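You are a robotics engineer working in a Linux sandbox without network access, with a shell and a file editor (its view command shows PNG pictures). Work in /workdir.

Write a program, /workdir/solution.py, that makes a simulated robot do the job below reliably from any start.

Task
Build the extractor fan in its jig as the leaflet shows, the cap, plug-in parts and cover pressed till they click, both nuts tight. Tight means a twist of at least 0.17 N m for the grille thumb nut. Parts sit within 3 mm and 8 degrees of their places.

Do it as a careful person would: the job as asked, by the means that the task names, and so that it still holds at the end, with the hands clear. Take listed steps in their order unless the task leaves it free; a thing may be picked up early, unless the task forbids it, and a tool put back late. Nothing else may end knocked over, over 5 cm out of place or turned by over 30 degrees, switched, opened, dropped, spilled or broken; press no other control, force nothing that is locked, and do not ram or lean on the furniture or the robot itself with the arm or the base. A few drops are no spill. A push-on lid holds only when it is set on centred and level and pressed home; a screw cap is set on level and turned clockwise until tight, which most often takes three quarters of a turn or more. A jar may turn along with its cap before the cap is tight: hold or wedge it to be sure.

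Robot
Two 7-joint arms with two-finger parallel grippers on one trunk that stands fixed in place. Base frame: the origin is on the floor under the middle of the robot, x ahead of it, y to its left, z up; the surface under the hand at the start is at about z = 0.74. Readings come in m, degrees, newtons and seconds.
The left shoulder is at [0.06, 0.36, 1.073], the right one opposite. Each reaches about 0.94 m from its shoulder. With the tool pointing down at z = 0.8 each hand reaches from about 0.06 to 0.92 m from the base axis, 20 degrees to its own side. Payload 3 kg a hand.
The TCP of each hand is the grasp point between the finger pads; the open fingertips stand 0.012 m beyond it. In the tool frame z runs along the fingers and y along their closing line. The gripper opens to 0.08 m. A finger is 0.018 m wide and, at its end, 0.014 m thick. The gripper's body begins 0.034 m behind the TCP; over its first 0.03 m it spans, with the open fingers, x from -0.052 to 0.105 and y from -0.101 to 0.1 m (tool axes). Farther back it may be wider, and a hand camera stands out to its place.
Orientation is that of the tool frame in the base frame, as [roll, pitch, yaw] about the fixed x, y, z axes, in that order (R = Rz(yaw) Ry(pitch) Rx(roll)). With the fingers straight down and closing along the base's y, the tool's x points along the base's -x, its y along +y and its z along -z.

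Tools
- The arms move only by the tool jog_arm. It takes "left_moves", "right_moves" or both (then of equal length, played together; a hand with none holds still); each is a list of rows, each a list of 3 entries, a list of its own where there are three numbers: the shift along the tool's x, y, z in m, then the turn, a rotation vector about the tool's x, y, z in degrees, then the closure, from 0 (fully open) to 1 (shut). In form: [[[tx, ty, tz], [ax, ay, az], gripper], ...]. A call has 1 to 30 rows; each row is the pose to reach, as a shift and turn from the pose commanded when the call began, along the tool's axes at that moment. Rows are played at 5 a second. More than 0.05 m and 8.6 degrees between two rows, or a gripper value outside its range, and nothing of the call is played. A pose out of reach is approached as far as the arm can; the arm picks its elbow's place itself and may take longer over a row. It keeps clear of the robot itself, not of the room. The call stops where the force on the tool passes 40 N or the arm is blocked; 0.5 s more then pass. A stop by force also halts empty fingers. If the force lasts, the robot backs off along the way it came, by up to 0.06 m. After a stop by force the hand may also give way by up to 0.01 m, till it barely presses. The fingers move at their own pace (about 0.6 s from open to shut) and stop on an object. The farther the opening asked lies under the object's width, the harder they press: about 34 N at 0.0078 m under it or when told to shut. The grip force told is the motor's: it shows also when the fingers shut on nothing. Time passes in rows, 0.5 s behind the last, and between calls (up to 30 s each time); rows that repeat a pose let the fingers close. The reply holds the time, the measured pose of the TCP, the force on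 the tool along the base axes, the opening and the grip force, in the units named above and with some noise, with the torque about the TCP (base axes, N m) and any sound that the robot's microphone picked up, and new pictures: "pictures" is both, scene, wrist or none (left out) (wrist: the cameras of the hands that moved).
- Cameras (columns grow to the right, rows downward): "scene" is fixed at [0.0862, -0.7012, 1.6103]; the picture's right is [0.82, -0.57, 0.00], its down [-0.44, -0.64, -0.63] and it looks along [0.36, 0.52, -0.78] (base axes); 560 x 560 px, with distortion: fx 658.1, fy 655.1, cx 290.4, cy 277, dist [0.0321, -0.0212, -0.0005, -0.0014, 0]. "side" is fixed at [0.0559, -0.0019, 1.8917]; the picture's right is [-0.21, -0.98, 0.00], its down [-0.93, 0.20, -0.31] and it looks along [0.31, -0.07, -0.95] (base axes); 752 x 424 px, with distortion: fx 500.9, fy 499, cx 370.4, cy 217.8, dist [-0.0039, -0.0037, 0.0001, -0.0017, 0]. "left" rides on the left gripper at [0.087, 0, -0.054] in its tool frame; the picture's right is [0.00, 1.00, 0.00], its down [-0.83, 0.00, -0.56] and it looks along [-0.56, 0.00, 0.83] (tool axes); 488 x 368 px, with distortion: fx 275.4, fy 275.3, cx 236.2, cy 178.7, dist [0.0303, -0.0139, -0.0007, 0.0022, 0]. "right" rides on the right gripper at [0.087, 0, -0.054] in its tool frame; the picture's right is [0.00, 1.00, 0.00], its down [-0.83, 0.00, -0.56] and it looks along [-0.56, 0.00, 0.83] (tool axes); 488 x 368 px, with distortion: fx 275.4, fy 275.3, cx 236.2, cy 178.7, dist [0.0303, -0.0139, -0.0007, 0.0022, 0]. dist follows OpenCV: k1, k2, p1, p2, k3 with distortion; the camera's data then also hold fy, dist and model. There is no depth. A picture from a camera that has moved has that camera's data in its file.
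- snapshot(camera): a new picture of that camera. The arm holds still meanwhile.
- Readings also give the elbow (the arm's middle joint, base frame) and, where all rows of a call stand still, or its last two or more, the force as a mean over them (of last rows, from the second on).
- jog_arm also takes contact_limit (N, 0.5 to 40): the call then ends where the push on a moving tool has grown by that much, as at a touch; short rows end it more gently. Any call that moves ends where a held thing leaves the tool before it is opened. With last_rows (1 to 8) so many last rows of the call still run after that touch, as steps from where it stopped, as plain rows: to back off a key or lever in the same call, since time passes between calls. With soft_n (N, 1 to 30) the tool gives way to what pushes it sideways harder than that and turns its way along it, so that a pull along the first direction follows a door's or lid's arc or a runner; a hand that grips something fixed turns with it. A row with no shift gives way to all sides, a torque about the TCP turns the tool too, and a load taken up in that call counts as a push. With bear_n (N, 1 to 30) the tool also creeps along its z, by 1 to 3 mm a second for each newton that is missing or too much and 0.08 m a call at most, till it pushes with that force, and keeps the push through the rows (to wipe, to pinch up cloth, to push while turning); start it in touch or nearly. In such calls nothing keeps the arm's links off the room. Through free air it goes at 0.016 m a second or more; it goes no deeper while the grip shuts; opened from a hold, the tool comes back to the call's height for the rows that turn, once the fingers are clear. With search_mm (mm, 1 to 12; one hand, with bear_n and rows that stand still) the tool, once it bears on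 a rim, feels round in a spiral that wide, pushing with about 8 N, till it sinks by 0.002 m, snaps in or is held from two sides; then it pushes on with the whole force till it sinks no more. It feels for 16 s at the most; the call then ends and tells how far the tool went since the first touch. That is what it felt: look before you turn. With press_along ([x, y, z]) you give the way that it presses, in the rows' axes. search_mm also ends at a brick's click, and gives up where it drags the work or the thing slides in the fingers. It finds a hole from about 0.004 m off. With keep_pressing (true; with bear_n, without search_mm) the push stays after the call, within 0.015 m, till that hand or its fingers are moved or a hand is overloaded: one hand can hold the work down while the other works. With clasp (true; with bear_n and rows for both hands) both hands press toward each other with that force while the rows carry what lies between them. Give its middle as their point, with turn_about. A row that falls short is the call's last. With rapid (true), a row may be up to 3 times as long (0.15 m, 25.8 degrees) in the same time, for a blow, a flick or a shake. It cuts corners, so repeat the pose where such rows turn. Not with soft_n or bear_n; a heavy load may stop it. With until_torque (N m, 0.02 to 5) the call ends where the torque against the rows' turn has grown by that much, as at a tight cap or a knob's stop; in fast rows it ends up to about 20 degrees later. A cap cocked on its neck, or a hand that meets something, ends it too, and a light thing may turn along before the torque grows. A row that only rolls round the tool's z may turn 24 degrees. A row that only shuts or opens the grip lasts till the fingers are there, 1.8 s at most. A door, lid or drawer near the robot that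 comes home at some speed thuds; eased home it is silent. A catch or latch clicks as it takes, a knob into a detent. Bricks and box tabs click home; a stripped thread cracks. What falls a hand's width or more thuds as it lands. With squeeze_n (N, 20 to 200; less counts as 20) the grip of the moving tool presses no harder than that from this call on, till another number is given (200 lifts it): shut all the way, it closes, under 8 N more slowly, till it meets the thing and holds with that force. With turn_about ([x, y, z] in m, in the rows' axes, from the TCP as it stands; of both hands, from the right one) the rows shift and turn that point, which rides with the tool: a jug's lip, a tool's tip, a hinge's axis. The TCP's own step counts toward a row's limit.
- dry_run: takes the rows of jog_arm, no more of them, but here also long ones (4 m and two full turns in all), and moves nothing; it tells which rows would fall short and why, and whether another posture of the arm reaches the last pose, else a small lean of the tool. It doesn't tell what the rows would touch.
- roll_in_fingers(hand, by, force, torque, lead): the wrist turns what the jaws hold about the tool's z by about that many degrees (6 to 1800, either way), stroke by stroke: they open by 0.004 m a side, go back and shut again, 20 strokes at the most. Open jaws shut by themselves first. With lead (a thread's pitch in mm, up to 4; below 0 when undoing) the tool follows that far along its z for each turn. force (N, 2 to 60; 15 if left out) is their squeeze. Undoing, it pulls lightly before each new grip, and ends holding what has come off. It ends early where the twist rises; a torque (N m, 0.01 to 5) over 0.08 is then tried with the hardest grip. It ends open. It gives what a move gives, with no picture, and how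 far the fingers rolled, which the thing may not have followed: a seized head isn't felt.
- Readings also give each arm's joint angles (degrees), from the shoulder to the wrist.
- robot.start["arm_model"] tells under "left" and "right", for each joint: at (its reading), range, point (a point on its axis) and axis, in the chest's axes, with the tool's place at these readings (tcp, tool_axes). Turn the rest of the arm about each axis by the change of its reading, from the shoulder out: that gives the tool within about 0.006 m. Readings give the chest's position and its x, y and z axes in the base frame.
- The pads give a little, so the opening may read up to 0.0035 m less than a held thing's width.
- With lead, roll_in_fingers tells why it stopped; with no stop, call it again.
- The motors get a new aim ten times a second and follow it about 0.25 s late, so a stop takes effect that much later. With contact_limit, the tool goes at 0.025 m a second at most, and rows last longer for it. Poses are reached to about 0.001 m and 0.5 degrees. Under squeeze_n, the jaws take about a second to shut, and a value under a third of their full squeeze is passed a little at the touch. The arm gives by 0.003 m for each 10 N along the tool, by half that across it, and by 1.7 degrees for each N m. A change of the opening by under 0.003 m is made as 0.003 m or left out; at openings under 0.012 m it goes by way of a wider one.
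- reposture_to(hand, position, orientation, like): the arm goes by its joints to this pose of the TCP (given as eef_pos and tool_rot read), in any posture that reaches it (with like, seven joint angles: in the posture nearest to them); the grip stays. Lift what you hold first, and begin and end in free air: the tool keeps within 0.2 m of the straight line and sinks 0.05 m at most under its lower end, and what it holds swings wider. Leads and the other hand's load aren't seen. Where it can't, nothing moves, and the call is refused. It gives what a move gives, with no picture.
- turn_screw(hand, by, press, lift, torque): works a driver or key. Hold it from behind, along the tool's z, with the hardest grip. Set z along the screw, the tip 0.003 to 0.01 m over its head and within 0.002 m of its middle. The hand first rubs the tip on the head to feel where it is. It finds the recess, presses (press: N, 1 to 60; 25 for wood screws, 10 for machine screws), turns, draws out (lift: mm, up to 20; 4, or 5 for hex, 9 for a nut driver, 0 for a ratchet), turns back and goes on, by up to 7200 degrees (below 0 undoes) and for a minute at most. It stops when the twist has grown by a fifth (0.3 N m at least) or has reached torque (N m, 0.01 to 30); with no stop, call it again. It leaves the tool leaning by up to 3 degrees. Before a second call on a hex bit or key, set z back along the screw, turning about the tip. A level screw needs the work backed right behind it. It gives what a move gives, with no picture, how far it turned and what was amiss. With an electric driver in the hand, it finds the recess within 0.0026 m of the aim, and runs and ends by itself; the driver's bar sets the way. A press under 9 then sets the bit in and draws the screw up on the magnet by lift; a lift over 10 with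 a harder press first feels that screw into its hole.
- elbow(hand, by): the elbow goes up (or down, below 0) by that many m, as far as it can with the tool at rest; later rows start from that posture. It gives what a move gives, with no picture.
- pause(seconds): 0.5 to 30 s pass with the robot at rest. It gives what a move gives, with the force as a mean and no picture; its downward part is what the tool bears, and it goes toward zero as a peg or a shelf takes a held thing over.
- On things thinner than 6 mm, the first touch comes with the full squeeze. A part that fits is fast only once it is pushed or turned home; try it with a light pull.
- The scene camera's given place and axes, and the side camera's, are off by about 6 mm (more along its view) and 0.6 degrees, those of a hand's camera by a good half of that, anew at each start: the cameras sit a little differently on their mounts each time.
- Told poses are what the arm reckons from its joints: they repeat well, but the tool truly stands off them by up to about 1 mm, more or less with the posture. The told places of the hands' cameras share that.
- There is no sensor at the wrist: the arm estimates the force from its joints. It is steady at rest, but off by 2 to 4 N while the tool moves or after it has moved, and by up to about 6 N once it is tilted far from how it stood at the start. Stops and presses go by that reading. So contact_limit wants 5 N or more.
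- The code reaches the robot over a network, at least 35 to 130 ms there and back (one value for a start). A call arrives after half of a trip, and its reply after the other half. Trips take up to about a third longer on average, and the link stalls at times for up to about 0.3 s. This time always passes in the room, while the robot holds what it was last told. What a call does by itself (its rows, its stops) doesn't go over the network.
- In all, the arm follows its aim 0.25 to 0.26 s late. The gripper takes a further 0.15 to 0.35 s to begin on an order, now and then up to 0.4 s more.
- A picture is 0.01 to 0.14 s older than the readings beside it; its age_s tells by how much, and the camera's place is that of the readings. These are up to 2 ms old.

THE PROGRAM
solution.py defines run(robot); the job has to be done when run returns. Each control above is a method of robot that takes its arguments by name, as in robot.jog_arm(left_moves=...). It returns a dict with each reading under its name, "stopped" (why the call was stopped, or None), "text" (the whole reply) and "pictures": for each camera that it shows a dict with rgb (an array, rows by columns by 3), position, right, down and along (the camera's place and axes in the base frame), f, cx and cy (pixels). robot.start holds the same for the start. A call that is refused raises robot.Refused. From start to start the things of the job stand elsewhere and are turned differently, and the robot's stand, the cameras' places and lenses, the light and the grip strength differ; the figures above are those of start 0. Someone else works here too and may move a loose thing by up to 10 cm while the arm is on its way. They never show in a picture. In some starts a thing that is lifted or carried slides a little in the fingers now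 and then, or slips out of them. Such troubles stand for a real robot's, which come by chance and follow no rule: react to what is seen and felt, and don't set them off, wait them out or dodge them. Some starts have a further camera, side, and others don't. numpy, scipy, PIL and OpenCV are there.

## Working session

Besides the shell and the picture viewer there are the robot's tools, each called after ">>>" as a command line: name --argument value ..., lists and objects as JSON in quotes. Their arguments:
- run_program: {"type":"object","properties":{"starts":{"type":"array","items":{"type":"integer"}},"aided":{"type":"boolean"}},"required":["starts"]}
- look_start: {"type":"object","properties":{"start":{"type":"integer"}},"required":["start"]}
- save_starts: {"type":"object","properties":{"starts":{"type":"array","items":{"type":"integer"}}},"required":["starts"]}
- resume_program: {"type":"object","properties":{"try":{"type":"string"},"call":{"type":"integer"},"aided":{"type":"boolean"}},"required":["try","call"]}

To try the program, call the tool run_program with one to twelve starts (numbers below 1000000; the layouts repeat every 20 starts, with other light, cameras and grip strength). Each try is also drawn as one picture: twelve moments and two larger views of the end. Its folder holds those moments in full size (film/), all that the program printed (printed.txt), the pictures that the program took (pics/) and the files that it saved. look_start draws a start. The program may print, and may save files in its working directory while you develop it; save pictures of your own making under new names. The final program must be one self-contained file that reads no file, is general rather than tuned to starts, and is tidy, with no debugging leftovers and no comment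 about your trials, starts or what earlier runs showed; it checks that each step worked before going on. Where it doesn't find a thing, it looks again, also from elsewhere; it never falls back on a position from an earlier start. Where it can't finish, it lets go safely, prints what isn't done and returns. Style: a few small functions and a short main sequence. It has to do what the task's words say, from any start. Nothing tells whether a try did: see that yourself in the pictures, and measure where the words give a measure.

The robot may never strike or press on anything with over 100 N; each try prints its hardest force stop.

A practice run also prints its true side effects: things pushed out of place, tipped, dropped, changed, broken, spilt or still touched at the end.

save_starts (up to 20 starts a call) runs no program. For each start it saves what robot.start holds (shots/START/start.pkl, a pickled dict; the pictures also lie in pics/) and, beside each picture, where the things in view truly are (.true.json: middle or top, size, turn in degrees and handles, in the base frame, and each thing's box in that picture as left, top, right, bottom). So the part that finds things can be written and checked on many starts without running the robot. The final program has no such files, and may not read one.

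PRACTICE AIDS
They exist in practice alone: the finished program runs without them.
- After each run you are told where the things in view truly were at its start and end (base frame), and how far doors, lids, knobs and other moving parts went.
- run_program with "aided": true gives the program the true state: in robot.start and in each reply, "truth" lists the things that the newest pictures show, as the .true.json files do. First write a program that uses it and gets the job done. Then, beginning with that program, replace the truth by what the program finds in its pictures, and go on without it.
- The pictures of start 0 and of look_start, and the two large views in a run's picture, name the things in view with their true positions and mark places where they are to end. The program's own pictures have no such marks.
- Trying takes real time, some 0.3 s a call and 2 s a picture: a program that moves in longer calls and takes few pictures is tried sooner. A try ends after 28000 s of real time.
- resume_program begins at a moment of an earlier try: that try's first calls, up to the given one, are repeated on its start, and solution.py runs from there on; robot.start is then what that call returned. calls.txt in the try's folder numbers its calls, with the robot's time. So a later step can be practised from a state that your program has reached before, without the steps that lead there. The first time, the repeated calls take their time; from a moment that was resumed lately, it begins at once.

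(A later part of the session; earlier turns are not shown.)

```bash
cd /workdir && wc -l src/* && cat build.sh && cat src/a_geometry.py src/b_models.py
```

```text
  115 src/a_geometry.py
  149 src/b_models.py
  169 src/c_vision.py
  163 src/d_search.py
  170 src/e_arm.py
  118 src/f_room.py
  117 src/g_looking.py
  204 src/h_handling.py
  120 src/i_fitting.py
 1325 total
#!/bin/sh
cd /workdir
if [ "$1" = dev ]; then cat src/[a-y]_*.py dev/wrap.py $2 > solution.py; else cat src/[a-y]_*.py > solution.py; fi
python -c "import ast;ast.parse(open('solution.py').read())" && wc -l solution.py
"""Builds the extractor fan in its jig, in the order of the leaflet.

The hand cameras find the housing and the parts by fitting the outlines of simple models to
their pictures. The hands move over a height map of what was found, and each part is measured
in the fingers, set in, pressed or screwed home and then gauged.
"""
from collections import namedtuple
from contextlib import suppress
from copy import copy
from dataclasses import dataclass
from functools import cached_property, lru_cache
from itertools import cycle, product, takewhile

import cv2
import numpy as np
from numpy.linalg import inv, norm
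from scipy.optimize import linear_sum_assignment, minimize
from scipy.spatial.transform import Rotation

MM = 0.001
TABLE = 0.74


class Setback(Exception):
    """A step went wrong in a way that looking again and retrying may mend."""


class Stuck(Exception):
    """The job cannot go on."""


# ---------------------------------------------------------------- poses and shapes

def pose(position=(0, 0, 0), roll=0.0, pitch=0.0, yaw=0.0):
    T = np.eye(4)
    T[:3, :3] = Rotation.from_euler("xyz", [roll, pitch, yaw], degrees=True).as_matrix()
    T[:3, 3] = position
    return T


def shift(x=0.0, y=0.0, z=0.0):
    return pose((x, y, z))


def tool(position=(0, 0, 0), yaw=0.0, pitch=0.0):
    """A hand that points down, with its camera looking toward yaw. Pitch raises the camera."""
    return pose(position, 0, pitch + 180, yaw)


def nudged(T, x):
    """T shifted by x[:3] and turned about its origin by x[3:] (degrees), in the outer axes."""
    T = T.copy()
    T[:3, :3] = Rotation.from_rotvec(x[3:6], degrees=True).as_matrix() @ T[:3, :3]
    T[:3, 3] += x[:3]
    return T


def raised(T, height):
    return shift(z=max(height - T[2, 3], 0)) @ T


def carry(T, points):
    return np.asarray(points) @ T[:3, :3].T + T[:3, 3]


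def heading(v):
    return np.degrees(np.arctan2(v[1], v[0]))


def yaw_of(T):
    """The yaw of a hand's pose."""
    return heading(T[:, 1]) - 90


def pitch_of(T):
    return np.degrees(np.arcsin(T[2, 0]))


def rotation_vector(T):
    return Rotation.from_matrix(T[:3, :3]).as_rotvec(degrees=True)


def alike(A, B):
    return norm((A - B)[:3, 3]) < 8 * MM and norm(rotation_vector(A @ inv(B))) < 10


def wrap(angle, period=360):
    return (angle + period / 2) % period - period / 2


def cylinder(r, *heights, x=0, y=0):
    """Corner points in metres, from sizes in millimetres; one height gives a flat disc."""
    a = np.linspace(0, 2 * np.pi, 24 if r < 15 else 60, endpoint=False)
    return MM * np.array([(x + r * c, y + r * s, z) for z in heights for c, s in zip(np.cos(a), np.sin(a))])


def box(a, b, *heights, x=0, y=0):
    return MM * np.array([(x + i * a / 2, y + j * b / 2, z) for z in heights for i in (-1, 1) for j in (-1, 1)])


def lattice(x0, x1, y0, y1, *heights):
    """Points that fill rectangles at those heights, 8 mm apart at most."""
    xs, ys = (np.linspace(a, b, int(abs(b - a) / 8) + 2) for a, b in ((x0, x1), (y0, y1)))
    return MM * np.array(list(product(xs, ys, heights)))


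# A convex piece of a model. Its outline is lighter or darker inside than outside (tone), or just
# differs, or is not looked for. It hides the outlines of pieces on its own or a lower layer.
# A flat piece shows only from the side that it faces.
Shape = namedtuple("Shape", "points tone layer facing", defaults=[1])
LIGHT, DARK, DIFFERS, UNSEEN = 1, -1, 0, None


def unseen(shapes):
    return [shape._replace(tone=UNSEEN) for shape in shapes]


# ---------------------------------------------------------------- the fan, the leaflet and the hand

@dataclass(eq=False)
class Kind:
    """A kind of part, modelled as fitted, with its foot at the origin. Lengths are in millimetres."""
    name: str
    shapes: list
    tint: tuple          # log red and blue over green, and log brightness over the table's; or several such
    seats: list          # its foot's places in the housing's frame
    entry: float         # how far over its seat it may first touch
    grip: tuple          # the TCP's height over its foot, and its width there
    push: float          # newtons with which it is pressed home
    clicks: bool = False
    bore: float = 0      # the fingertips straddle so much when they press on its top
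    period: float = 0    # the turn in degrees after which it is the same again; 0 if round
    spins: tuple = (0, 180)  # yaws of the hand over the seat that leave the fingers room
    rests: tuple = (0,)  # pitches at which it can rest on the table, the most usual first
    lettered: bool = False

    @cached_property
    def points(self):
        return np.concatenate([np.zeros((1, 3)), *(shape.points for shape in self.shapes)])

    @cached_property
    def size(self):
        return np.ptp(self.points, axis=0)

    @property
    def ways(self):
        """Turns about its x after which it looks the same but for its lettering."""
        return list(range(0, 360, 90 if self.size[1] > 0.02 else 180)) if self.lettered else [0]


def place(x, y, z, yaw=0):
    return pose(MM * np.array([x, y, z]), yaw=yaw)


def plug_in(name, depth, width, tint, x):
    shapes = [Shape(box(depth - 0.2, width - 0.2, 0, 23.8), DIFFERS, 0), Shape(box(depth - 0.4, width - 0.4, 23.8), DIFFERS, 1)]
    return Kind(name, shapes, tint, [place(x, -69, 0)], 6.5, (24, width), 30,
                clicks=True, period=90 if depth == width else 180, rests=(90, 0), lettered=True)


# The housing's frame lies in the middle of its plate, with the row of sockets along x at -y.
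PLATE = 73 * MM
STUDS = [(49, -24), (-49, 74)]
HOUSING = [Shape(box(144, 200, 7), LIGHT, 0),
           Shape(cylinder(47.85, 0, y=25), DARK, 1),
           Shape(cylinder(12.3, 0, 9.3, x=14.1, y=-69), DARK, 1),
           *[Shape(box(a + 6.6, b + 6.6, 0, 6.5, x=x, y=-69), DARK, 1) for a, b, x in ((16, 24, -45), (16, 16, -16), (14, 26, 45.1))],
           *[Shape(cylinder(3, 0, 50, x=x, y=y), DIFFERS, 2) for x, y in STUDS]]
STUD_TIPS = [Shape(cylinder(3, 38, 50, x=x, y=y), DIFFERS, 0) for x, y in STUDS]
JIG = [Shape(points, UNSEEN, -1) for points in (box(180, 238, -73, -63), box(170, 92, -73, 7), box(102, 228, -73, 7), box(146, 202, -73, 7))]
LEAFLET = [Shape(box(6, 420, 0, 8.25 * (k + 1), x=6 * k + 3), UNSEEN, 0) for k in range(32)]

MOTOR = Kind("motor", [Shape(cylinder(19.8, 1, 35.5), DIFFERS, 0), Shape(cylinder(20.1, 36), DIFFERS, 1), Shape(cylinder(3, 36, 70), DIFFERS, 2)],
             (0.03, -0.12, -0.25), [place(0, 25, -51)], 17, (60, 6), 12, rests=(0, 90))
IMPELLER = Kind("impeller", [Shape(cylinder(43, 2, 15), UNSEEN, 0), Shape(cylinder(14.8, 24.6), DIFFERS, 1), Shape(cylinder(3.3, 25.2), DARK, 2)],
                (-0.6, 0.48, -0.5), [place(0, 25, -15.5)], 34.5, (29.5, 28), 30, bore=9)
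CAP = Kind("shaft cap", [Shape(np.r_[cylinder(9.6, 0), cylinder(9.9, 9.3), cylinder(8.4, 12.3), cylinder(5, 14)], DARK, 0),
                         Shape(cylinder(9.6, 0), DIFFERS, 1, -1), Shape(cylinder(4, 0), DARK, 2, -1)],
           (-0.04, -0.18, -1.7), [place(0, 25, 10)], 9, (15, 19), 30, clicks=True, rests=(0, 90, 180))
SENSOR = plug_in("damp sensor", 16, 16, (0.14, -1.15, 0.6), -16)
TIMER = plug_in("timer module", 16, 24, (-0.7, -0.76, 0), -45)
TERMINAL = plug_in("terminal block", 14, 26, (0.72, -0.76, 0.1), 45.1)
CAPACITOR = Kind("capacitor", [Shape(cylinder(8.7, 0, 26.3), DIFFERS, 0), Shape(cylinder(7, 27), LIGHT, 1)],
                 ((0.08, 0.14, -0.45), (0.36, 0.55, -1)), [place(14.1, -69, 0)], 9.3, (27, 17), 30, rests=(0, 90, 180))
COVER = Kind("wiring cover", [Shape(box(119.5, 39.6, 0, 32), DIFFERS, 0), Shape(box(119.5, 39.6, 32), DIFFERS, 1)],
             (0, -0.07, 0.2), [place(0, -69, 0)], 27, (27, 40), 30, clicks=True, period=180)
SPACER = Kind("spacer", [Shape(cylinder(7.7, 0, 30), DARK, 0)],
              (-0.08, -0.15, -1.9), [place(x, y, 0) for x, y in STUDS], 50, (33, 14.5), 8, bore=8, spins=(90, -90), rests=(0, 90))
GRILLE = Kind("grille", [Shape(cylinder(55, 0, 4.7), LIGHT, 0), Shape(cylinder(17, 17.2), DIFFERS, 1), Shape(cylinder(15, 18), UNSEEN, -1),
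                         *[Shape(cylinder(8.9, 0, 4.7, x=x), LIGHT, 0) for x in (69.3, -69.3)],
                         *[Shape(cylinder(3.6, 4.7, x=x), DARK, 1) for x in (69.3, -69.3)]],
              (0.07, -0.11, 0.55), [place(0, 25, 30, yaw=-45)], 20, (19.5, 33), 8, period=180, spins=(0, 180, 30, -30, 150, 210))
NUT = Kind("thumb nut", [Shape(np.r_[cylinder(6.8, 0), cylinder(12.1, 4.5, 13)], DIFFERS, 0), Shape(cylinder(12.2, 13.4), DIFFERS, 1),
                         Shape(cylinder(3.4, 14), DARK, 2), Shape(cylinder(12.2, 5), DIFFERS, 1, -1),
                         Shape(cylinder(6.9, 0.2), DIFFERS, 2, -1), Shape(cylinder(3.1, 0.2), DARK, 3, -1)],
           (0.04, -0.15, 0.35), [place(x, y, 35) for x, y in STUDS], 15, (15.5, 24), 6, bore=9, spins=(90, -90), rests=(0, 90, 180))
KINDS = [MOTOR, IMPELLER, CAP, SENSOR, TIMER, TERMINAL, CAPACITOR, COVER, SPACER, GRILLE, NUT]
LOOKALIKES = {CAP: [SPACER], SPACER: [CAP]}
STEPS = [(kind, seat) for kind in KINDS for seat in kind.seats]


def fingers(width):
    """What the fingers hide from their camera, in the tool's frame."""
    half = width / MM / 2
    return [Shape(points, UNSEEN, 0) for s in (1, -1) for points in (
        box(19, 16, -9, 12.5, y=s * (half + 7.5)), np.r_[box(19, 10, -5, y=s * (half + 11)), box(24, 22, -26, -45, y=s * (half + 17))])]


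LENS = MM * np.array([87, 0, -54])
GRIPPER = np.concatenate([lattice(-20, 20, -101, 101, -35), lattice(-26, 26, -101, 101, -55), lattice(-32, 32, -101, 101, -80, -115),
                          lattice(-53, -30, -16, 16, -49, -67, -85), lattice(75, 101, -13, 13, -51), lattice(25, 114, -13, 13, -74, -95),
                          cylinder(50, -115), cylinder(65, -160, -200, -240, -280), cylinder(30, -115, -160, y=62)])


@lru_cache
def hand_points(width):
    """The bulk of the hand at that opening, in the tool's frame."""
    half = width / MM / 2
    finger = np.r_[lattice(-9, 9, half, half + 14, 12, -8), lattice(-11, 11, half + 8, half + 26, -25)]
    return np.r_[GRIPPER, finger, finger * [1, -1, 1]]


@dataclass(eq=False)
class Thing:
    kind: Kind
    pose: np.ndarray

    @property
    def body(self):
        return self.pose, self.kind.shapes

    @property
    def middle(self):
        return carry(self.pose, [0, 0, self.kind.size[2] / 2])

    @property
    def upright(self):
        return self.pose[2, 2] > 0.9

    @property
    def inverted(self):
        return bool(self.pose[2, 2] < -0.9)

    @property
    def directed(self):
        """False if a turn on the spot makes no difference."""
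        return bool(self.kind.period or abs(self.pose[2, 2]) < 0.9)


def moved(thing, x):
    """The thing shifted by x[:3] and turned about its middle by x[3:]."""
    return Thing(thing.kind, nudged(shift(*thing.middle), x) @ shift(*-thing.middle) @ thing.pose)


def rolled(thing, angle):
    """The thing turned about its middle, round its own x."""
    return moved(thing, np.r_[0, 0, 0, angle * thing.pose[:3, 0]])


def resting(kind, turn, spot, table):
    """A thing, turned as given, that rests on the table with its middle over the spot."""
    thing = Thing(kind, turn.copy())
    thing.pose[:3, 3] += [*(spot[:2] - thing.middle[:2]), table - carry(thing.pose, kind.points)[:, 2].min()]
    return thing
```

```bash
cd /workdir && cat src/c_vision.py src/d_search.py
```

```text
# ---------------------------------------------------------------- pictures

class View:
    """A picture from a hand camera, with the hand's pose at that moment."""

    def __init__(self, picture, arm):
        self.arm, self.tool, self.fingers = arm, arm.pose, fingers(arm.width)
        self.told = shift(*picture["position"])
        self.told[:3, :3] = Rotation.from_matrix(np.c_[picture["right"], picture["down"], picture["along"]]).as_matrix()
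        self.focal = np.array([picture["f"], picture.get("fy", picture["f"])])
        self.centre = np.array([picture["cx"], picture["cy"]])
        self.distortion = picture.get("dist", [0] * 5)
        self.image = cv2.GaussianBlur(picture["rgb"].astype("f4"), (0, 0), 0.7)
        self.size = np.array(self.image.shape[1::-1])

    @property
    def camera(self):
        return self.told @ self.arm.mount

    def project(self, local):
        """Pixels of points given in the camera's own frame."""
        x, y = np.moveaxis(local[..., :2] / np.maximum(local[..., 2:], 0.01), -1, 0)
        k1, k2, p1, p2, k3 = self.distortion
        r = np.minimum(x * x + y * y, 1.5)
        gain = 1 + r * (k1 + r * (k2 + r * k3)) + 2 * (p1 * np.clip(y, -1, 1) + p2 * np.clip(x, -1, 1))
        return self.centre + self.focal * np.stack([x * gain + p2 * r, y * gain + p1 * r], -1)

    def pixels(self, points):
        return self.project(carry(inv(self.camera), points))

    def mask(self, T, shapes, corner=(0, 0), size=None):
        """The pixels that the shapes cover, in the whole picture or in a window of it."""
        mask = np.zeros((self.size if size is None else size)[::-1], "u1")
        for shape in shapes:
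            outline = np.clip(self.pixels(carry(T, shape.points)) - corner, -9999, 9999)
            cv2.fillConvexPoly(mask, cv2.convexHull(np.int32(outline * 16)), 1, shift=4)
        return mask > 0

    def sample(self, image, points):
        """Values of an image of this view at a grid of places; NaN outside the picture."""
        at = self.pixels(points).astype("f4")
        return cv2.remap(image, at[..., 0], at[..., 1], cv2.INTER_LINEAR, borderValue=(np.nan,) * 4)

    def features(self):
        """Per pixel: how surely it isn't teal table, its log red and blue tint, its log brightness."""
        r, g, b = np.moveaxis(self.image, 2, 0)
        teal = (g - r > 0.15 * g + 3) & (np.abs(b - 0.88 * g) < 0.15 * g)
        red, blue, green = (np.median(v[teal]) for v in (r / (g + 1), b / (g + 1), g))
        around = cv2.medianBlur(g.astype("u1"), 31)
        sign = np.max([r - g * (1 + red) / 2 + 3, np.abs(b - g * blue) - 0.14 * g - 3, np.minimum(0.45 * around, 0.33 * green) - g], 0)
        low, high = cv2.erode(sign, np.ones((5, 5))), cv2.dilate(sign, np.ones((5, 5)))
        sign -= (low < 0) * np.maximum(0.4 * high + 0.6 * low, 0)  # puts a blurred edge back in its place
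        solid = np.clip(0.5 + sign / (4 + 0.08 * g), 0, 1)
        out = np.dstack([solid, np.log((r + 4) / (g + 4)), np.log((b + 4) / (g + 4)), np.log((g + 4) / green)])
        out[self.mask(self.tool, self.fingers)] = np.nan
        return out.astype("f4")


def outline_marks(view, bodies):
    """Points along the visible outlines of bodies, each a (pose in the camera's frame, shapes).

    A row holds the body's number, the point in the body's frame, the outward normal in the
    picture, the tone and a weight, by which small pieces count too. A later body hides an earlier one.
    """
    pieces = []
    for number, (T, shapes) in enumerate(bodies):
        for shape in shapes:
            local = carry(T, shape.points)
            if not np.ptp(shape.points[:, 2]) and local[0] @ T[:3, 2] * shape.facing > 0:
                continue
            depth = np.maximum(local[:, 2], 0.01)
            flat = local[:, :2] / depth[:, None] * view.focal
            hull = cv2.convexHull(flat.astype("f4"), returnPoints=False)[:, 0]
            sides = np.roll(flat[hull], -1, 0) - flat[hull]
            lengths = norm(sides, axis=1) + 1e-9
            normals = sides[:, ::-1] * [1, -1] / lengths[:, None]
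            pieces.append(((number, shape.layer), shape, hull, flat[hull], sides, lengths, normals, depth))
    rows = [np.zeros((0, 8))]
    for piece in pieces:
        rank, shape, hull, corners, sides, lengths, normals, depth = piece
        if shape.tone is UNSEEN:
            continue
        run = np.r_[0, np.cumsum(lengths)]
        along = np.arange(1.5, run[-1], max(3.0, run[-1] / 400))
        side = np.searchsorted(run, along) - 1
        t = (along - run[side]) / lengths[side]
        at = corners[side] + t[:, None] * sides[side]
        shown = (np.abs(at + view.centre - view.size / 2) < view.size / 2 - 8).all(1)
        for other in pieces:
            if other is not piece and other[0] >= rank:
                shown &= (at @ other[6].T - (other[3] * other[6]).sum(1)).max(1) > 2
        a, b = hull[side], np.roll(hull, -1)[side]
        t = (t * depth[a] / (t * depth[a] + (1 - t) * depth[b]))[:, None]
        points = shape.points[a] * (1 - t) + shape.points[b] * t
        each = np.ones_like(t)
        rows.append(np.c_[each * rank[0], points, normals[side], each * shape.tone, each * 25 / max(shown.sum(), 25)][shown])
    return np.concatenate(rows)


def mark_pixels(view, bodies, marks):
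    T = np.array([T for T, _ in bodies])[marks[:, 0].astype(int)]
    return view.project(np.einsum("nij,nj->ni", T[:, :3, :3], marks[:, 1:4]) + T[:, :3, 3])


def nearest_edges(view, at, marks, reach):
    """For each mark, the pixel of the best edge within reach along its normal, and a weight."""
    if not len(marks):
        return at, np.zeros(0)
    normals, tone = marks[:, 4:6], marks[:, 6:7]
    steps = np.arange(-reach - 1, reach + 1.1, 0.5)
    profile = 0
    for k in (-1, 0, 1):
        line = (at + k * normals[:, ::-1] * [1, -1])[:, None] + steps[:, None] * normals[:, None]
        profile += cv2.remap(view.image, line.astype("f4"), None, cv2.INTER_CUBIC, borderMode=cv2.BORDER_REPLICATE) / 3
    drop = profile[:, :-2] - profile[:, 2:]
    drop = np.where(tone == DIFFERS, np.sqrt((drop ** 2).mean(2)), tone * drop[..., 1:].mean(2))
    before, here, after, steps = drop[:, :-2], drop[:, 1:-1], drop[:, 2:], steps[2:-2]
    peaks = here * ((here >= before) & (here > after))
    best = np.arange(len(at)), np.argmax(peaks * np.exp(-0.5 * (steps / reach) ** 2), 1)
    bend = np.minimum(before[best] - 2 * here[best] + after[best], -1e-6)
    offset = steps[best[1]] + np.clip(0.25 * (before[best] - after[best]) / bend, -0.25, 0.25)
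    return at + offset[:, None] * normals, np.clip((peaks[best] - 1.5) / 5, 0, 1)


def fit_outlines(scenes, spread, reaches=(8, 5, 3, 2, 2)):
    """Finds the x, near zero within its spread, at which scenes(x) lie best on the pictures' edges.

    scenes(x) gives (view, bodies) pairs. Returns x and each body's share of outline on an edge.
    """
    spread = np.array(spread, float)
    free = np.diag(spread)[spread > 0]
    x = np.zeros(len(spread))
    for reach in reaches:
        found = []
        for view, bodies in scenes(x):
            marks = outline_marks(view, bodies)
            found.append((marks, *nearest_edges(view, mark_pixels(view, bodies, marks), marks, reach)))

        def misses(x):
            return np.concatenate([((mark_pixels(view, bodies, marks) - edges) * marks[:, 4:6]).sum(1)
                                   for (view, bodies), (marks, edges, _) in zip(scenes(x), found)])

        strength, miss = np.concatenate([f[2] for f in found]), misses(x)
        slope = np.stack([(misses(x + 0.01 * f) - miss) / 0.01 for f in free], 1)
        step = np.zeros(len(free))
        for scale in np.geomspace(reach, max(0.5, reach / 5), 8):
            weighted = slope.T * strength / (1 + ((miss + slope @ step) / scale) ** 2) ** 2
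            step = -np.linalg.solve(weighted @ slope + np.eye(len(free)), weighted @ miss + x[spread > 0] / spread[spread > 0])
        x += step @ free
    hit = (np.abs(misses(x)) < 1.2) & (strength > 0.2)
    owner, weight = np.concatenate([f[0] for f in found])[:, [0, 7]].T
    return x, [weight[hit & (owner == k)].sum() / max(10, weight[owner == k].sum()) for k in range(len(bodies))]


def best_fit(scenes, spread, starts):
    """The best of the first body's outline fits from several starts. The first start wins close calls."""
    fits = []
    for start in starts:
        x, hits = fit_outlines(lambda x: scenes(start + x), spread, (4, 3, 2, 2))
        fits.append((hits[0] - 0.1 * bool(fits), start + x, hits[0]))
    return max(fits, key=lambda fit: fit[0])[1:]


def seen_from(view, bodies, mount=np.zeros(6)):
    """The scene of a view: the bodies, given in the base frame, and the fingers before them."""
    back = inv(view.camera @ nudged(np.eye(4), mount))
    return view, [(back @ T, shapes) for T, shapes in [*bodies, (view.tool, view.fingers)]]


# ---------------------------------------------------------------- finding things

CELL = 2 * MM
GRID = np.stack(np.meshgrid(np.arange(0, 1.3, CELL), np.arange(-0.9, 0.9, CELL)), -1)


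def cells(points):
    """Column and row in the maps of the table."""
    return (np.asarray(points)[..., :2] - GRID[0, 0]) / CELL


def value_at(maps, points):
    column, row = np.clip(cells(points).round().astype(int), 0, np.array(GRID.shape[1::-1]) - 1).T
    return maps[..., row, column]


def paint(canvas, points, value):
    cv2.fillConvexPoly(canvas, cv2.convexHull(np.int32(cells(points) * 16)), value, shift=4)
    return canvas


def grown(image, radius):
    return cv2.dilate(image, cv2.getStructuringElement(cv2.MORPH_ELLIPSE, (2 * round(radius) + 1,) * 2))


def level_maps(views, images, height):
    """The images as they show the level at that height, from above."""
    points = np.dstack([GRID, np.full(GRID.shape[:2], height)])
    return np.array([view.sample(image, points) for view, image in zip(views, images)])


def spot_housing(views):
    """The rough pose of the housing, by matching its pattern of light and dark from above."""
    maps = level_maps(views, [view.features()[..., 3] for view in views], TABLE + PLATE)
    light = np.nansum(np.clip(maps, -1, 1), 0) / np.maximum(np.isfinite(maps).sum(0), 1)
    light = cv2.resize(light.astype("f4"), None, fx=0.5, fy=0.5, interpolation=cv2.INTER_AREA)
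    matches = []
    for yaw in range(0, 360, 4):
        pattern = np.zeros((140, 140), "f4")
        for shape in HOUSING[:-2]:
            paint(pattern, carry(pose([*GRID[0, 0] + 69.5 * CELL, 0], yaw=yaw), shape.points), max(shape.tone, 0))
        pattern = cv2.resize(pattern, (70, 70), interpolation=cv2.INTER_AREA)
        _, score, _, corner = cv2.minMaxLoc(cv2.matchTemplate(light, pattern - pattern.mean(), cv2.TM_CCORR))
        matches.append((score, yaw, corner))
    _, yaw, corner = max(matches)
    return pose([*GRID[0, 0] + (2 * np.array(corner) + 69.5) * CELL, TABLE + PLATE], yaw=yaw)


def carve(views, features, height):
    """Maps of where every view sees something at that height, and of the table's extent."""
    maps = level_maps(views, [f[..., 0] for f in features], height)
    count = np.isfinite(maps).sum(0)
    lowest = np.sort(np.nan_to_num(maps, nan=1), 0)
    solid = np.where(count > 3, (lowest[0] + lowest[1]) / 2, lowest[0]) > 0.5
    _, labels, stats, _ = cv2.connectedComponentsWithStats(cv2.erode(np.uint8(~solid), np.ones((5, 5))))
    table = paint(np.zeros(solid.shape, "u1"), GRID[labels == 1 + np.argmax(stats[1:, 4])], 1) > 0
    return solid & (count > 1) & (grown(np.uint8(~table), 5) == 0), table


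def patches(solid):
    """The places covered by each connected patch of a map, the largest first."""
    solid = cv2.morphologyEx(np.uint8(solid), cv2.MORPH_OPEN, np.ones((3, 3)))
    _, labels, stats, _ = cv2.connectedComponentsWithStats(solid)
    return [GRID[labels == k] for k in 1 + np.argsort(-stats[1:, 4])]


def spot_leaflet(edge):
    """The leaflet's pose, from the longest straight line among places at the near edges of things."""
    def densest(values, width):
        low = np.sort(values)
        low = low[np.argmax(np.searchsorted(low, low + width) - np.arange(len(low)))]
        return (values >= low) & (values < low + width)

    fronts = []
    for yaw in np.arange(-60, 60, 0.25):
        local = edge @ pose(yaw=yaw)[:2, :2]
        line = local[densest(local[:, 0], 4 * MM)]
        fronts.append((yaw, line[densest(line[:, 1], 0.43)]))
    yaw, front = max(fronts, key=lambda f: len(f[1]))
    if len(front) < 80:
        raise Setback("the leaflet was not made out")
    return pose(yaw=yaw) @ shift(front[:, 0].min(), (front[:, 1].min() + front[:, 1].max()) / 2, TABLE)


def tint_miss(colour, light, own_colour, own_light):
    deeper = np.clip(colour @ own_colour / (own_colour @ own_colour), 1, 2)  # colours are deeper from near by
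    errors = np.abs([*colour - deeper * own_colour, (light - own_light) * (norm(own_colour) < 0.5)])
    return norm(np.maximum(errors - [0.15, 0.15, 0.4], 0) * [1, 1, 0.3])


def likeness(thing, views, features):
    """How well a thing's silhouette and tint agree with the views: about 1 at best."""
    inner, outer = [np.zeros((0, 4))], [np.zeros(0)]
    for view, feature in zip(views, features):
        at = view.pixels(carry(thing.pose, thing.kind.points))
        low, high = np.clip([at.min(0) - 8, at.max(0) + 9], 0, view.size).astype(int)
        if (high - low > 12).all():
            window = feature[low[1]:high[1], low[0]:high[0]]
            inside = view.mask(*thing.body, low, high - low)
            band = (grown(np.uint8(inside), 4) > 0) & ~inside
            inner.append(window[inside & np.isfinite(window[..., 0])])
            outer.append(window[band & np.isfinite(window[..., 0]), 0])
    inner, outer = np.concatenate(inner), np.concatenate(outer)
    if inner[:, 0].sum() < 20:
        return -1
    solid = inner[inner[:, 0] >= inner[:, 0].mean() - 1e-6, 1:]
    light = np.median(solid[:, 2])
    colour = np.median(solid[solid[:, 2] >= light, :2], 0)
    miss = min(tint_miss(colour, light, tint[:2], tint[2]) for tint in np.atleast_2d(thing.kind.tint))
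    return inner[:, 0].mean() - outer.sum() / max(len(outer), 20) - miss


def settled(thing, views, features):
    """The thing shifted and turned to where it is most like the views, and that likeness."""
    def trial(x):
        return moved(thing, [x[0], x[1], 0, 0, 0, x[2] * thing.directed])

    steps = np.r_[np.diag([4 * MM, 4 * MM, 8]), np.zeros((1, 3))]
    best = minimize(lambda x: -likeness(trial(x), views, features), np.zeros(3), method="Nelder-Mead",
                    options={"initial_simplex": steps, "maxfev": 50})
    return trial(best.x), -best.fun


def guesses(kind, pitch, spot, table, step):
    """Things of that kind that rest at the spot with that pitch, turned by steps."""
    turns = range(0, 180 if kind.period else 360 if pitch == 90 else 1, step)
    return [resting(kind, pose(pitch=pitch, yaw=yaw), spot, table) for yaw in turns]


def best_guess(kind, pitch, spot, table, views, features):
    """The likeliest thing of that kind and pitch near the spot, and its likeness."""
    things = guesses(kind, pitch, spot, table, 5 if kind in (GRILLE, COVER) else 15)
    score, thing = max(((likeness(thing, views, features), thing) for thing in things), key=lambda r: r[0])
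    return settled(thing, views, features) if score > 0.15 else (thing, score)


def name_parts(found, wanted, views, features, table, doubts):
    """Matches the patches to the wanted kinds. Returns the parts and the patches left over.

    A kind counts for less at a place where it is among the doubts.
    """
    things, scores = {}, np.zeros((len(found), len(wanted)))
    for (k, patch), kind in product(enumerate(found), set(wanted)):
        columns = [other is kind for other in wanted]
        trust = 0.5 ** sum(doubt.kind is kind and norm(doubt.middle[:2] - patch.mean(0)) < 0.02 for doubt in doubts)
        for rank, pitch in enumerate(kind.rests[:2]):
            if 0.2 < len(patch) * CELL ** 2 / np.prod(np.ptp(carry(pose(pitch=pitch), kind.points), axis=0)[:2]) < 2.5:
                thing, score = best_guess(kind, pitch, patch.mean(0), table, views, features)
                score = trust * (score - 0.3 - rank * (0.05 if kind.lettered else 0.12))
                if score > scores[k, columns].max():
                    things[k, kind], scores[k, columns] = thing, score
    pairs = {k: wanted[n] for k, n in zip(*linear_sum_assignment(-scores ** 2)) if scores[k, n]}
    return [things[pair] for pair in pairs.items()], [patch for k, patch in enumerate(found) if k not in pairs]


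def lettering(view, thing):
    """The contrast of the writing on a thing's top face: under 1 where there is only the picture's grain."""
    a, b, height = thing.kind.size
    x, y = np.meshgrid(np.linspace(-0.3, 0.3, 24) * a, np.linspace(-0.33, 0.33, 24) * b)
    face = view.sample(view.image, carry(thing.pose, np.dstack([x, y, 0 * x + height])))[..., :2].mean(2)
    return 4 * (face - face.mean(0) - face.mean(1, keepdims=True) + face.mean()).std() / np.sqrt(face.mean() + 40)
```

```bash
cd /workdir && cat src/e_arm.py src/f_room.py
```

```text
# ---------------------------------------------------------------- the arms

class Arm:
    def __init__(self, robot, side):
        self.robot, self.side, self.reply = robot, side, robot.start
        self.sign = 1 if side == "left" else -1
        self.shoulder = np.add(robot.start["chest position"], robot.start["arm_model"][side]["point"][1])
        self.home = tool((0.45, 0.54 * self.sign, TABLE + 0.36))
        self.mount = np.eye(4)  # corrects the told pose of its camera
        self.aim, self.opening = self.pose, self.width  # as last commanded
        self.held = None  # a Thing, posed in the tool's frame
        self.pitch = 0  # of the hand when it took that
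        self.clicked = False

    @property
    def pose(self):
        return pose(self.reply[f"{self.side}_eef_pos"], *self.reply[f"{self.side}_tool_rot"])

    @property
    def width(self):
        return self.reply[f"{self.side}_width"]

    @property
    def joints(self):
        return self.reply[f"{self.side}_joint angles"]

    @property
    def points(self):
        load = [carry(self.held.pose, self.held.kind.points)] if self.held else []
        return np.concatenate([hand_points(max(self.width, self.opening)), *load])

    def twist(self, T, near=0):
        """About how far the last joint stands from the middle of its range at that pose."""
        return near + wrap(yaw_of(T) - heading(T[:3, 3] - self.shoulder) + 45 * self.sign - near)

    def ease(self, T):
        """1 if the pose is well within the arm's reach and the wrist's range, under 0 if outside."""
        span = carry(inv(T), self.shoulder) + [0, 0, 0.207]
        reach = np.hypot(span[2], norm(span[:2]) - 0.088)
        return min(1, (0.712 - reach) / 0.07, (reach - 0.24) / 0.1, (155 - abs(self.twist(T))) / 35)

    @property
    def tangled(self):
        """True if the elbow or the wrist has wandered far from its usual posture."""
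        return abs(self.joints[2]) > 50 or (abs(self.joints[4]) > 90 and self.joints[5] < 0)

    def path(self, goal, step=0.045, turn=8, start=None):
        """Poses on the way to the goal. They swing round the shoulder and keep the wrist in its range."""
        start = self.aim if start is None else start
        near = np.clip(self.sign * (self.joints[4] + self.joints[6] + 45), -25, 25)
        a, b = start[:3, 3] - self.shoulder, goal[:3, 3] - self.shoulder
        swing, spin = heading(b) - heading(a), wrap(yaw_of(goal) - yaw_of(start))
        if abs(spin) > 15 or abs(swing) > 20:
            spin = swing + self.twist(goal) - self.twist(start, near)
        lean = rotation_vector(pose(yaw=-spin) @ goal @ inv(start))
        outward = carry(pose(yaw=-swing), b) - a
        length = np.hypot(norm(outward), np.radians(swing) * max(norm(a[:2]), norm(b[:2])))
        count = int(max(length / step, (abs(spin) + norm(lean)) / turn)) + 1
        poses = []
        for t in np.arange(1, count + 1) / count:
            poses.append(pose(yaw=t * spin) @ nudged(start, np.r_[0, 0, 0, t * lean]))
            poses[-1][:3, 3] = self.shoulder + carry(pose(yaw=t * swing), a + t * outward)
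        return poses

    def crossing(self, start, goal, step=0.045, turn=8):
        """Poses on the way across the table. A leaning hand is righted to turn, or its wrist may wind into a dead end."""
        turning = abs(wrap(yaw_of(goal) - yaw_of(start))) > 20
        poses = [start]
        for T in [tool(end[:3, 3], yaw_of(end)) for end in (start, goal) if turning] + [goal]:
            poses += self.path(T, step, turn, poses[-1])
        return poses[1:]

    def rows(self, poses):
        closure = float(np.clip(1 - self.opening / 0.08, 0, 1))
        steps = [inv(self.aim) @ T for T in poses]
        return {f"{self.side}_moves": [[T[:3, 3].round(6).tolist(), rotation_vector(T).round(4).tolist(), closure] for T in steps]}

    def reaches(self, goals):
        """Asks the robot whether the hand gets to each goal in turn, by way of points over them."""
        poses = [raised(self.aim, TABLE + 0.14)]
        for goal in goals:
            over = raised(goal, TABLE + 0.14)
            poses += [*self.crossing(poses[-1], over, 0.15, 60), goal, over]
        try:
            return "every row is in reach" in self.robot.dry_run(**self.rows(poses))["text"]
        except self.robot.Refused:
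            return False

    def untangle(self):
        """Rises as far as it can, and goes home by its joints, into the posture that it had at the start."""
        self.aim = self.pose
        self.play(self.path(raised(self.aim, self.home[2, 3])))
        with suppress(self.robot.Refused):
            self.take_in(self.robot.reposture_to(hand=self.side, position=self.home[:3, 3].tolist(), orientation=[180, 0, 180],
                                                 like=list(self.robot.start[f"{self.side}_joint angles"])))
        self.aim = self.pose

    def take_in(self, reply):
        """Keeps a reply's readings. True if its call ran to the end."""
        self.reply = reply
        self.clicked |= any(line.startswith("heard") and "snap" in line for line in reply["text"].splitlines())
        if "now the measured one" in reply["text"]:
            self.aim = self.pose
        if self.held and (self.width < 0.5 * min(self.held.kind.grip[1] * MM, *self.held.kind.size) or "left the tool" in reply["text"]):
            name, self.held = self.held.kind.name, None
            raise Setback(f"the {name} slipped out of the fingers")
        return not reply["stopped"]

    def play(self, poses, **options):
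        for k in range(0, len(poses), 20):
            reply = self.robot.jog_arm(**self.rows(poses[k:k + 20]), **options)
            self.aim = poses[k:k + 20][-1]
            if not self.take_in(reply):
                return False
        return True

    def go(self, goal, step=0.045):
        self.follow(self.path(goal, step))

    def follow(self, poses):
        """Moves through free air. Any gap between aim and hand that has crept in is worked off."""
        goal = poses[-1]
        if not self.play(poses):
            self.aim = self.pose
            raise Setback(f"the {self.side} hand was stopped on its way")
        miss = np.r_[(self.pose - goal)[:3, 3], rotation_vector(self.pose @ inv(goal))]
        self.aim = nudged(goal, miss * (0.25 if norm(miss[:3]) < 2 * MM and norm(miss[3:]) < 1.5 else 1))
        if norm(miss[:3]) > 0.02 or norm(miss[3:]) > 6:
            raise Setback(f"the {self.side} hand fell short")

    def level_aim(self):
        """After a touch or a push, the command lies at the hand's height."""
        self.aim = shift(z=(self.pose - self.aim)[2, 3]) @ self.aim

    def feel(self, goal, step=0.004):
        """Moves slowly down to the goal. True if it touched something on the way."""
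        touched = not self.play(self.path(goal, step), contact_limit=6)
        if touched:
            self.level_aim()
        return touched

    def stay(self, rows, **options):
        return self.play([self.aim] * rows, **options)

    def bear(self, force):
        """Pushes down with that force until the hand sinks no more."""
        for _ in range(5):
            before = self.pose[2, 3]
            self.stay(8, bear_n=force)
            if before - self.pose[2, 3] < 0.5 * MM:
                break

    def ease_off(self):
        self.stay(8, bear_n=1)
        self.level_aim()

    def shove(self):
        """Pushes down slowly, up to the arm's own force stop."""
        self.ease_off()
        self.play(self.path(shift(z=-0.02) @ self.aim, 0.002))

    def set_fingers(self, opening):
        self.opening = opening
        self.stay(3)

    def view(self):
        self.stay(1, pictures="wrist")
        return View(self.reply["pictures"][self.side], self)


# ---------------------------------------------------------------- what is known of the room

MARGINS = MM * np.array([3, 6, 10, 16])

HOVER = 0.045  # from so far over a grasp the hand has a near look

# An arm, the hand's pose at the table, its opening there, any poses that it must reach next, and what else speaks for it.
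Plan = namedtuple("Plan", "arm at opening then bonus", defaults=[(), 0])


class Room:
    def __init__(self, robot):
        self.arms = [Arm(robot, "right"), Arm(robot, "left")]
        self.housing = self.table = self.leaflet = self.extent = None
        self.loose, self.clutter = [], []
        self.doubts, self.tried = [], []  # Things that a near look did not bear out; Plans that came to nothing
        self.fitted = []  # Things, posed in the housing's frame
        self.offsets = cycle((0, 0.04, -0.04, 0.08))  # of the places from which the table is looked over

    def fan(self, T):
        """The bodies of the fan as far as it is built, with its housing at T."""
        parts = [(T @ thing.pose, unseen(thing.kind.shapes) if thing.pose[2, 3] < 0 else thing.kind.shapes) for thing in self.fitted]
        return [(T, HOUSING), *parts, (T, STUD_TIPS)]

    def fixtures(self):
        return [(self.housing, JIG), *self.fan(self.housing), (self.leaflet, LEAFLET)]

    def features(self, view, *things):
        """The view's features where neither jig nor leaflet fill it, and where those things should be."""
        features = view.features()
        fixed, spared = (np.any([view.mask(*body) for body in bodies], 0) for bodies in (self.fixtures(), [thing.body for thing in things]))
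        features[fixed & ~spared] = np.nan
        return features

    def relief(self, without=None):
        """The height of what stands at each place of the table's map; zero where it is bare."""
        if self.leaflet is None:
            return np.full(GRID.shape[:2], TABLE + 0.27, "f4")
        bodies = self.fixtures() + [thing.body for thing in self.loose if thing is not without]
        solids = [carry(T, shape.points) for T, shapes in bodies for shape in shapes] + self.clutter
        relief = np.zeros(GRID.shape[:2], "f4")
        for points in sorted(solids, key=lambda p: p[:, 2].max()):
            paint(relief, points, points[:, 2].max())
        return relief

    def space(self, relief):
        """How much room there is round each place: tall things want most, the table's edge least."""
        return CELL * np.minimum.reduce([cv2.distanceTransform(np.uint8(free), cv2.DIST_L2, 5) + lead / CELL for free, lead in (
            (relief == 0, 0.03), (relief < self.table + 0.05, 0), (self.extent, 0.04))])

    def judge(self, without=None, sweep=(0, 0, 0)):
        """A function that rates plans by the arm's ease and by the room left to the hand, all along
        its sweep, and to its camera's view. It gives 0 for a plan that won't do."""
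        relief = self.relief(without)
        steps = np.linspace((0, 0), sweep[:2], int(norm(sweep) / 0.004) + 1) / CELL
        relief = np.max([np.roll(relief, -step.round().astype(int), (1, 0)) for step in steps], 0)
        floors = np.array([np.maximum(grown(relief, margin / CELL) + margin, self.table + 0.5 * MM) for margin in MARGINS])

        def rate(plan):
            ease = min(plan.arm.ease(T) for T in (plan.at, *plan.then))
            if ease <= 0 or any(plan.arm is old.arm and alike(plan.at, old.at) for old in self.tried):
                return 0
            line_of_sight = np.linspace(plan.at[:3, 3], carry(plan.at, LENS) + [0, 0, HOVER], 16)[3:]
            room = np.mean(overlap(floors, np.r_[carry(plan.at, hand_points(round(plan.opening, 3))), line_of_sight]) < 0)
            return room and min(ease, room) + 0.1 * (ease + room)

        return rate

    def choose(self, plans, without=None, sweep=(0, 0, 0)):
        """The best of the plans that the robot says it can reach, if any will do."""
        rated = [(rating + plan.bonus, plan) for rating, plan in zip(map(self.judge(without, sweep), plans), plans) if rating]
        for _, plan in sorted(rated, key=lambda r: -r[0])[:30]:
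            self.make_way(plan.arm)
            if plan.arm.tangled and not plan.arm.held:
                self.park(plan.arm)
            if plan.arm.reaches([plan.at, *plan.then]):
                return plan
        return None

    def free_spots(self, arm, count=60):
        """Places on the table with much room round them, within the arm's reach and not far from its hand."""
        spots = GRID[::12, ::12].reshape(-1, 2)
        far = norm(spots - arm.shoulder[:2], axis=1)
        worth = np.minimum(value_at(self.space(self.relief()), spots), 0.13) - 0.1 * norm(spots - arm.pose[:2, 3], axis=1)
        return spots[np.argsort(-worth + (far < 0.45) + (far > 0.66))[:count]]

    def route(self, arm, goal):
        """Takes the hand up, over all that lies between, and down to the goal."""
        floor = np.maximum(grown(self.relief(), MARGINS[-1] / CELL), TABLE + 0.025) + 0.02
        points = arm.points
        height = max(T[2, 3] + overlap(floor, carry(T, points)) for T in [arm.aim, *arm.crossing(arm.aim, goal, 0.01, 5)])
        if height > arm.aim[2, 3]:
            arm.go(raised(arm.aim, height))
        arm.follow(arm.crossing(arm.aim, raised(goal, height)))
        if height > goal[2, 3]:
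            arm.go(goal)

    def park(self, arm):
        """Takes the hand home, and there eases the arm's posture if need be."""
        if not alike(arm.pose, arm.home):
            with suppress(Setback):
                self.route(arm, arm.home)
            if not alike(arm.pose, arm.home) or arm.tangled or abs(arm.joints[2]) > 25:
                arm.untangle()

    def make_way(self, arm):
        self.park(self.arms[arm is self.arms[0]])

    def travel(self, arm, goal):
        self.make_way(arm)
        self.route(arm, goal)


def overlap(floor, points):
    """How far the points must rise to clear a map of heights, or each of several."""
    return (value_at(floor, points) - points[:, 2]).max(-1)
```

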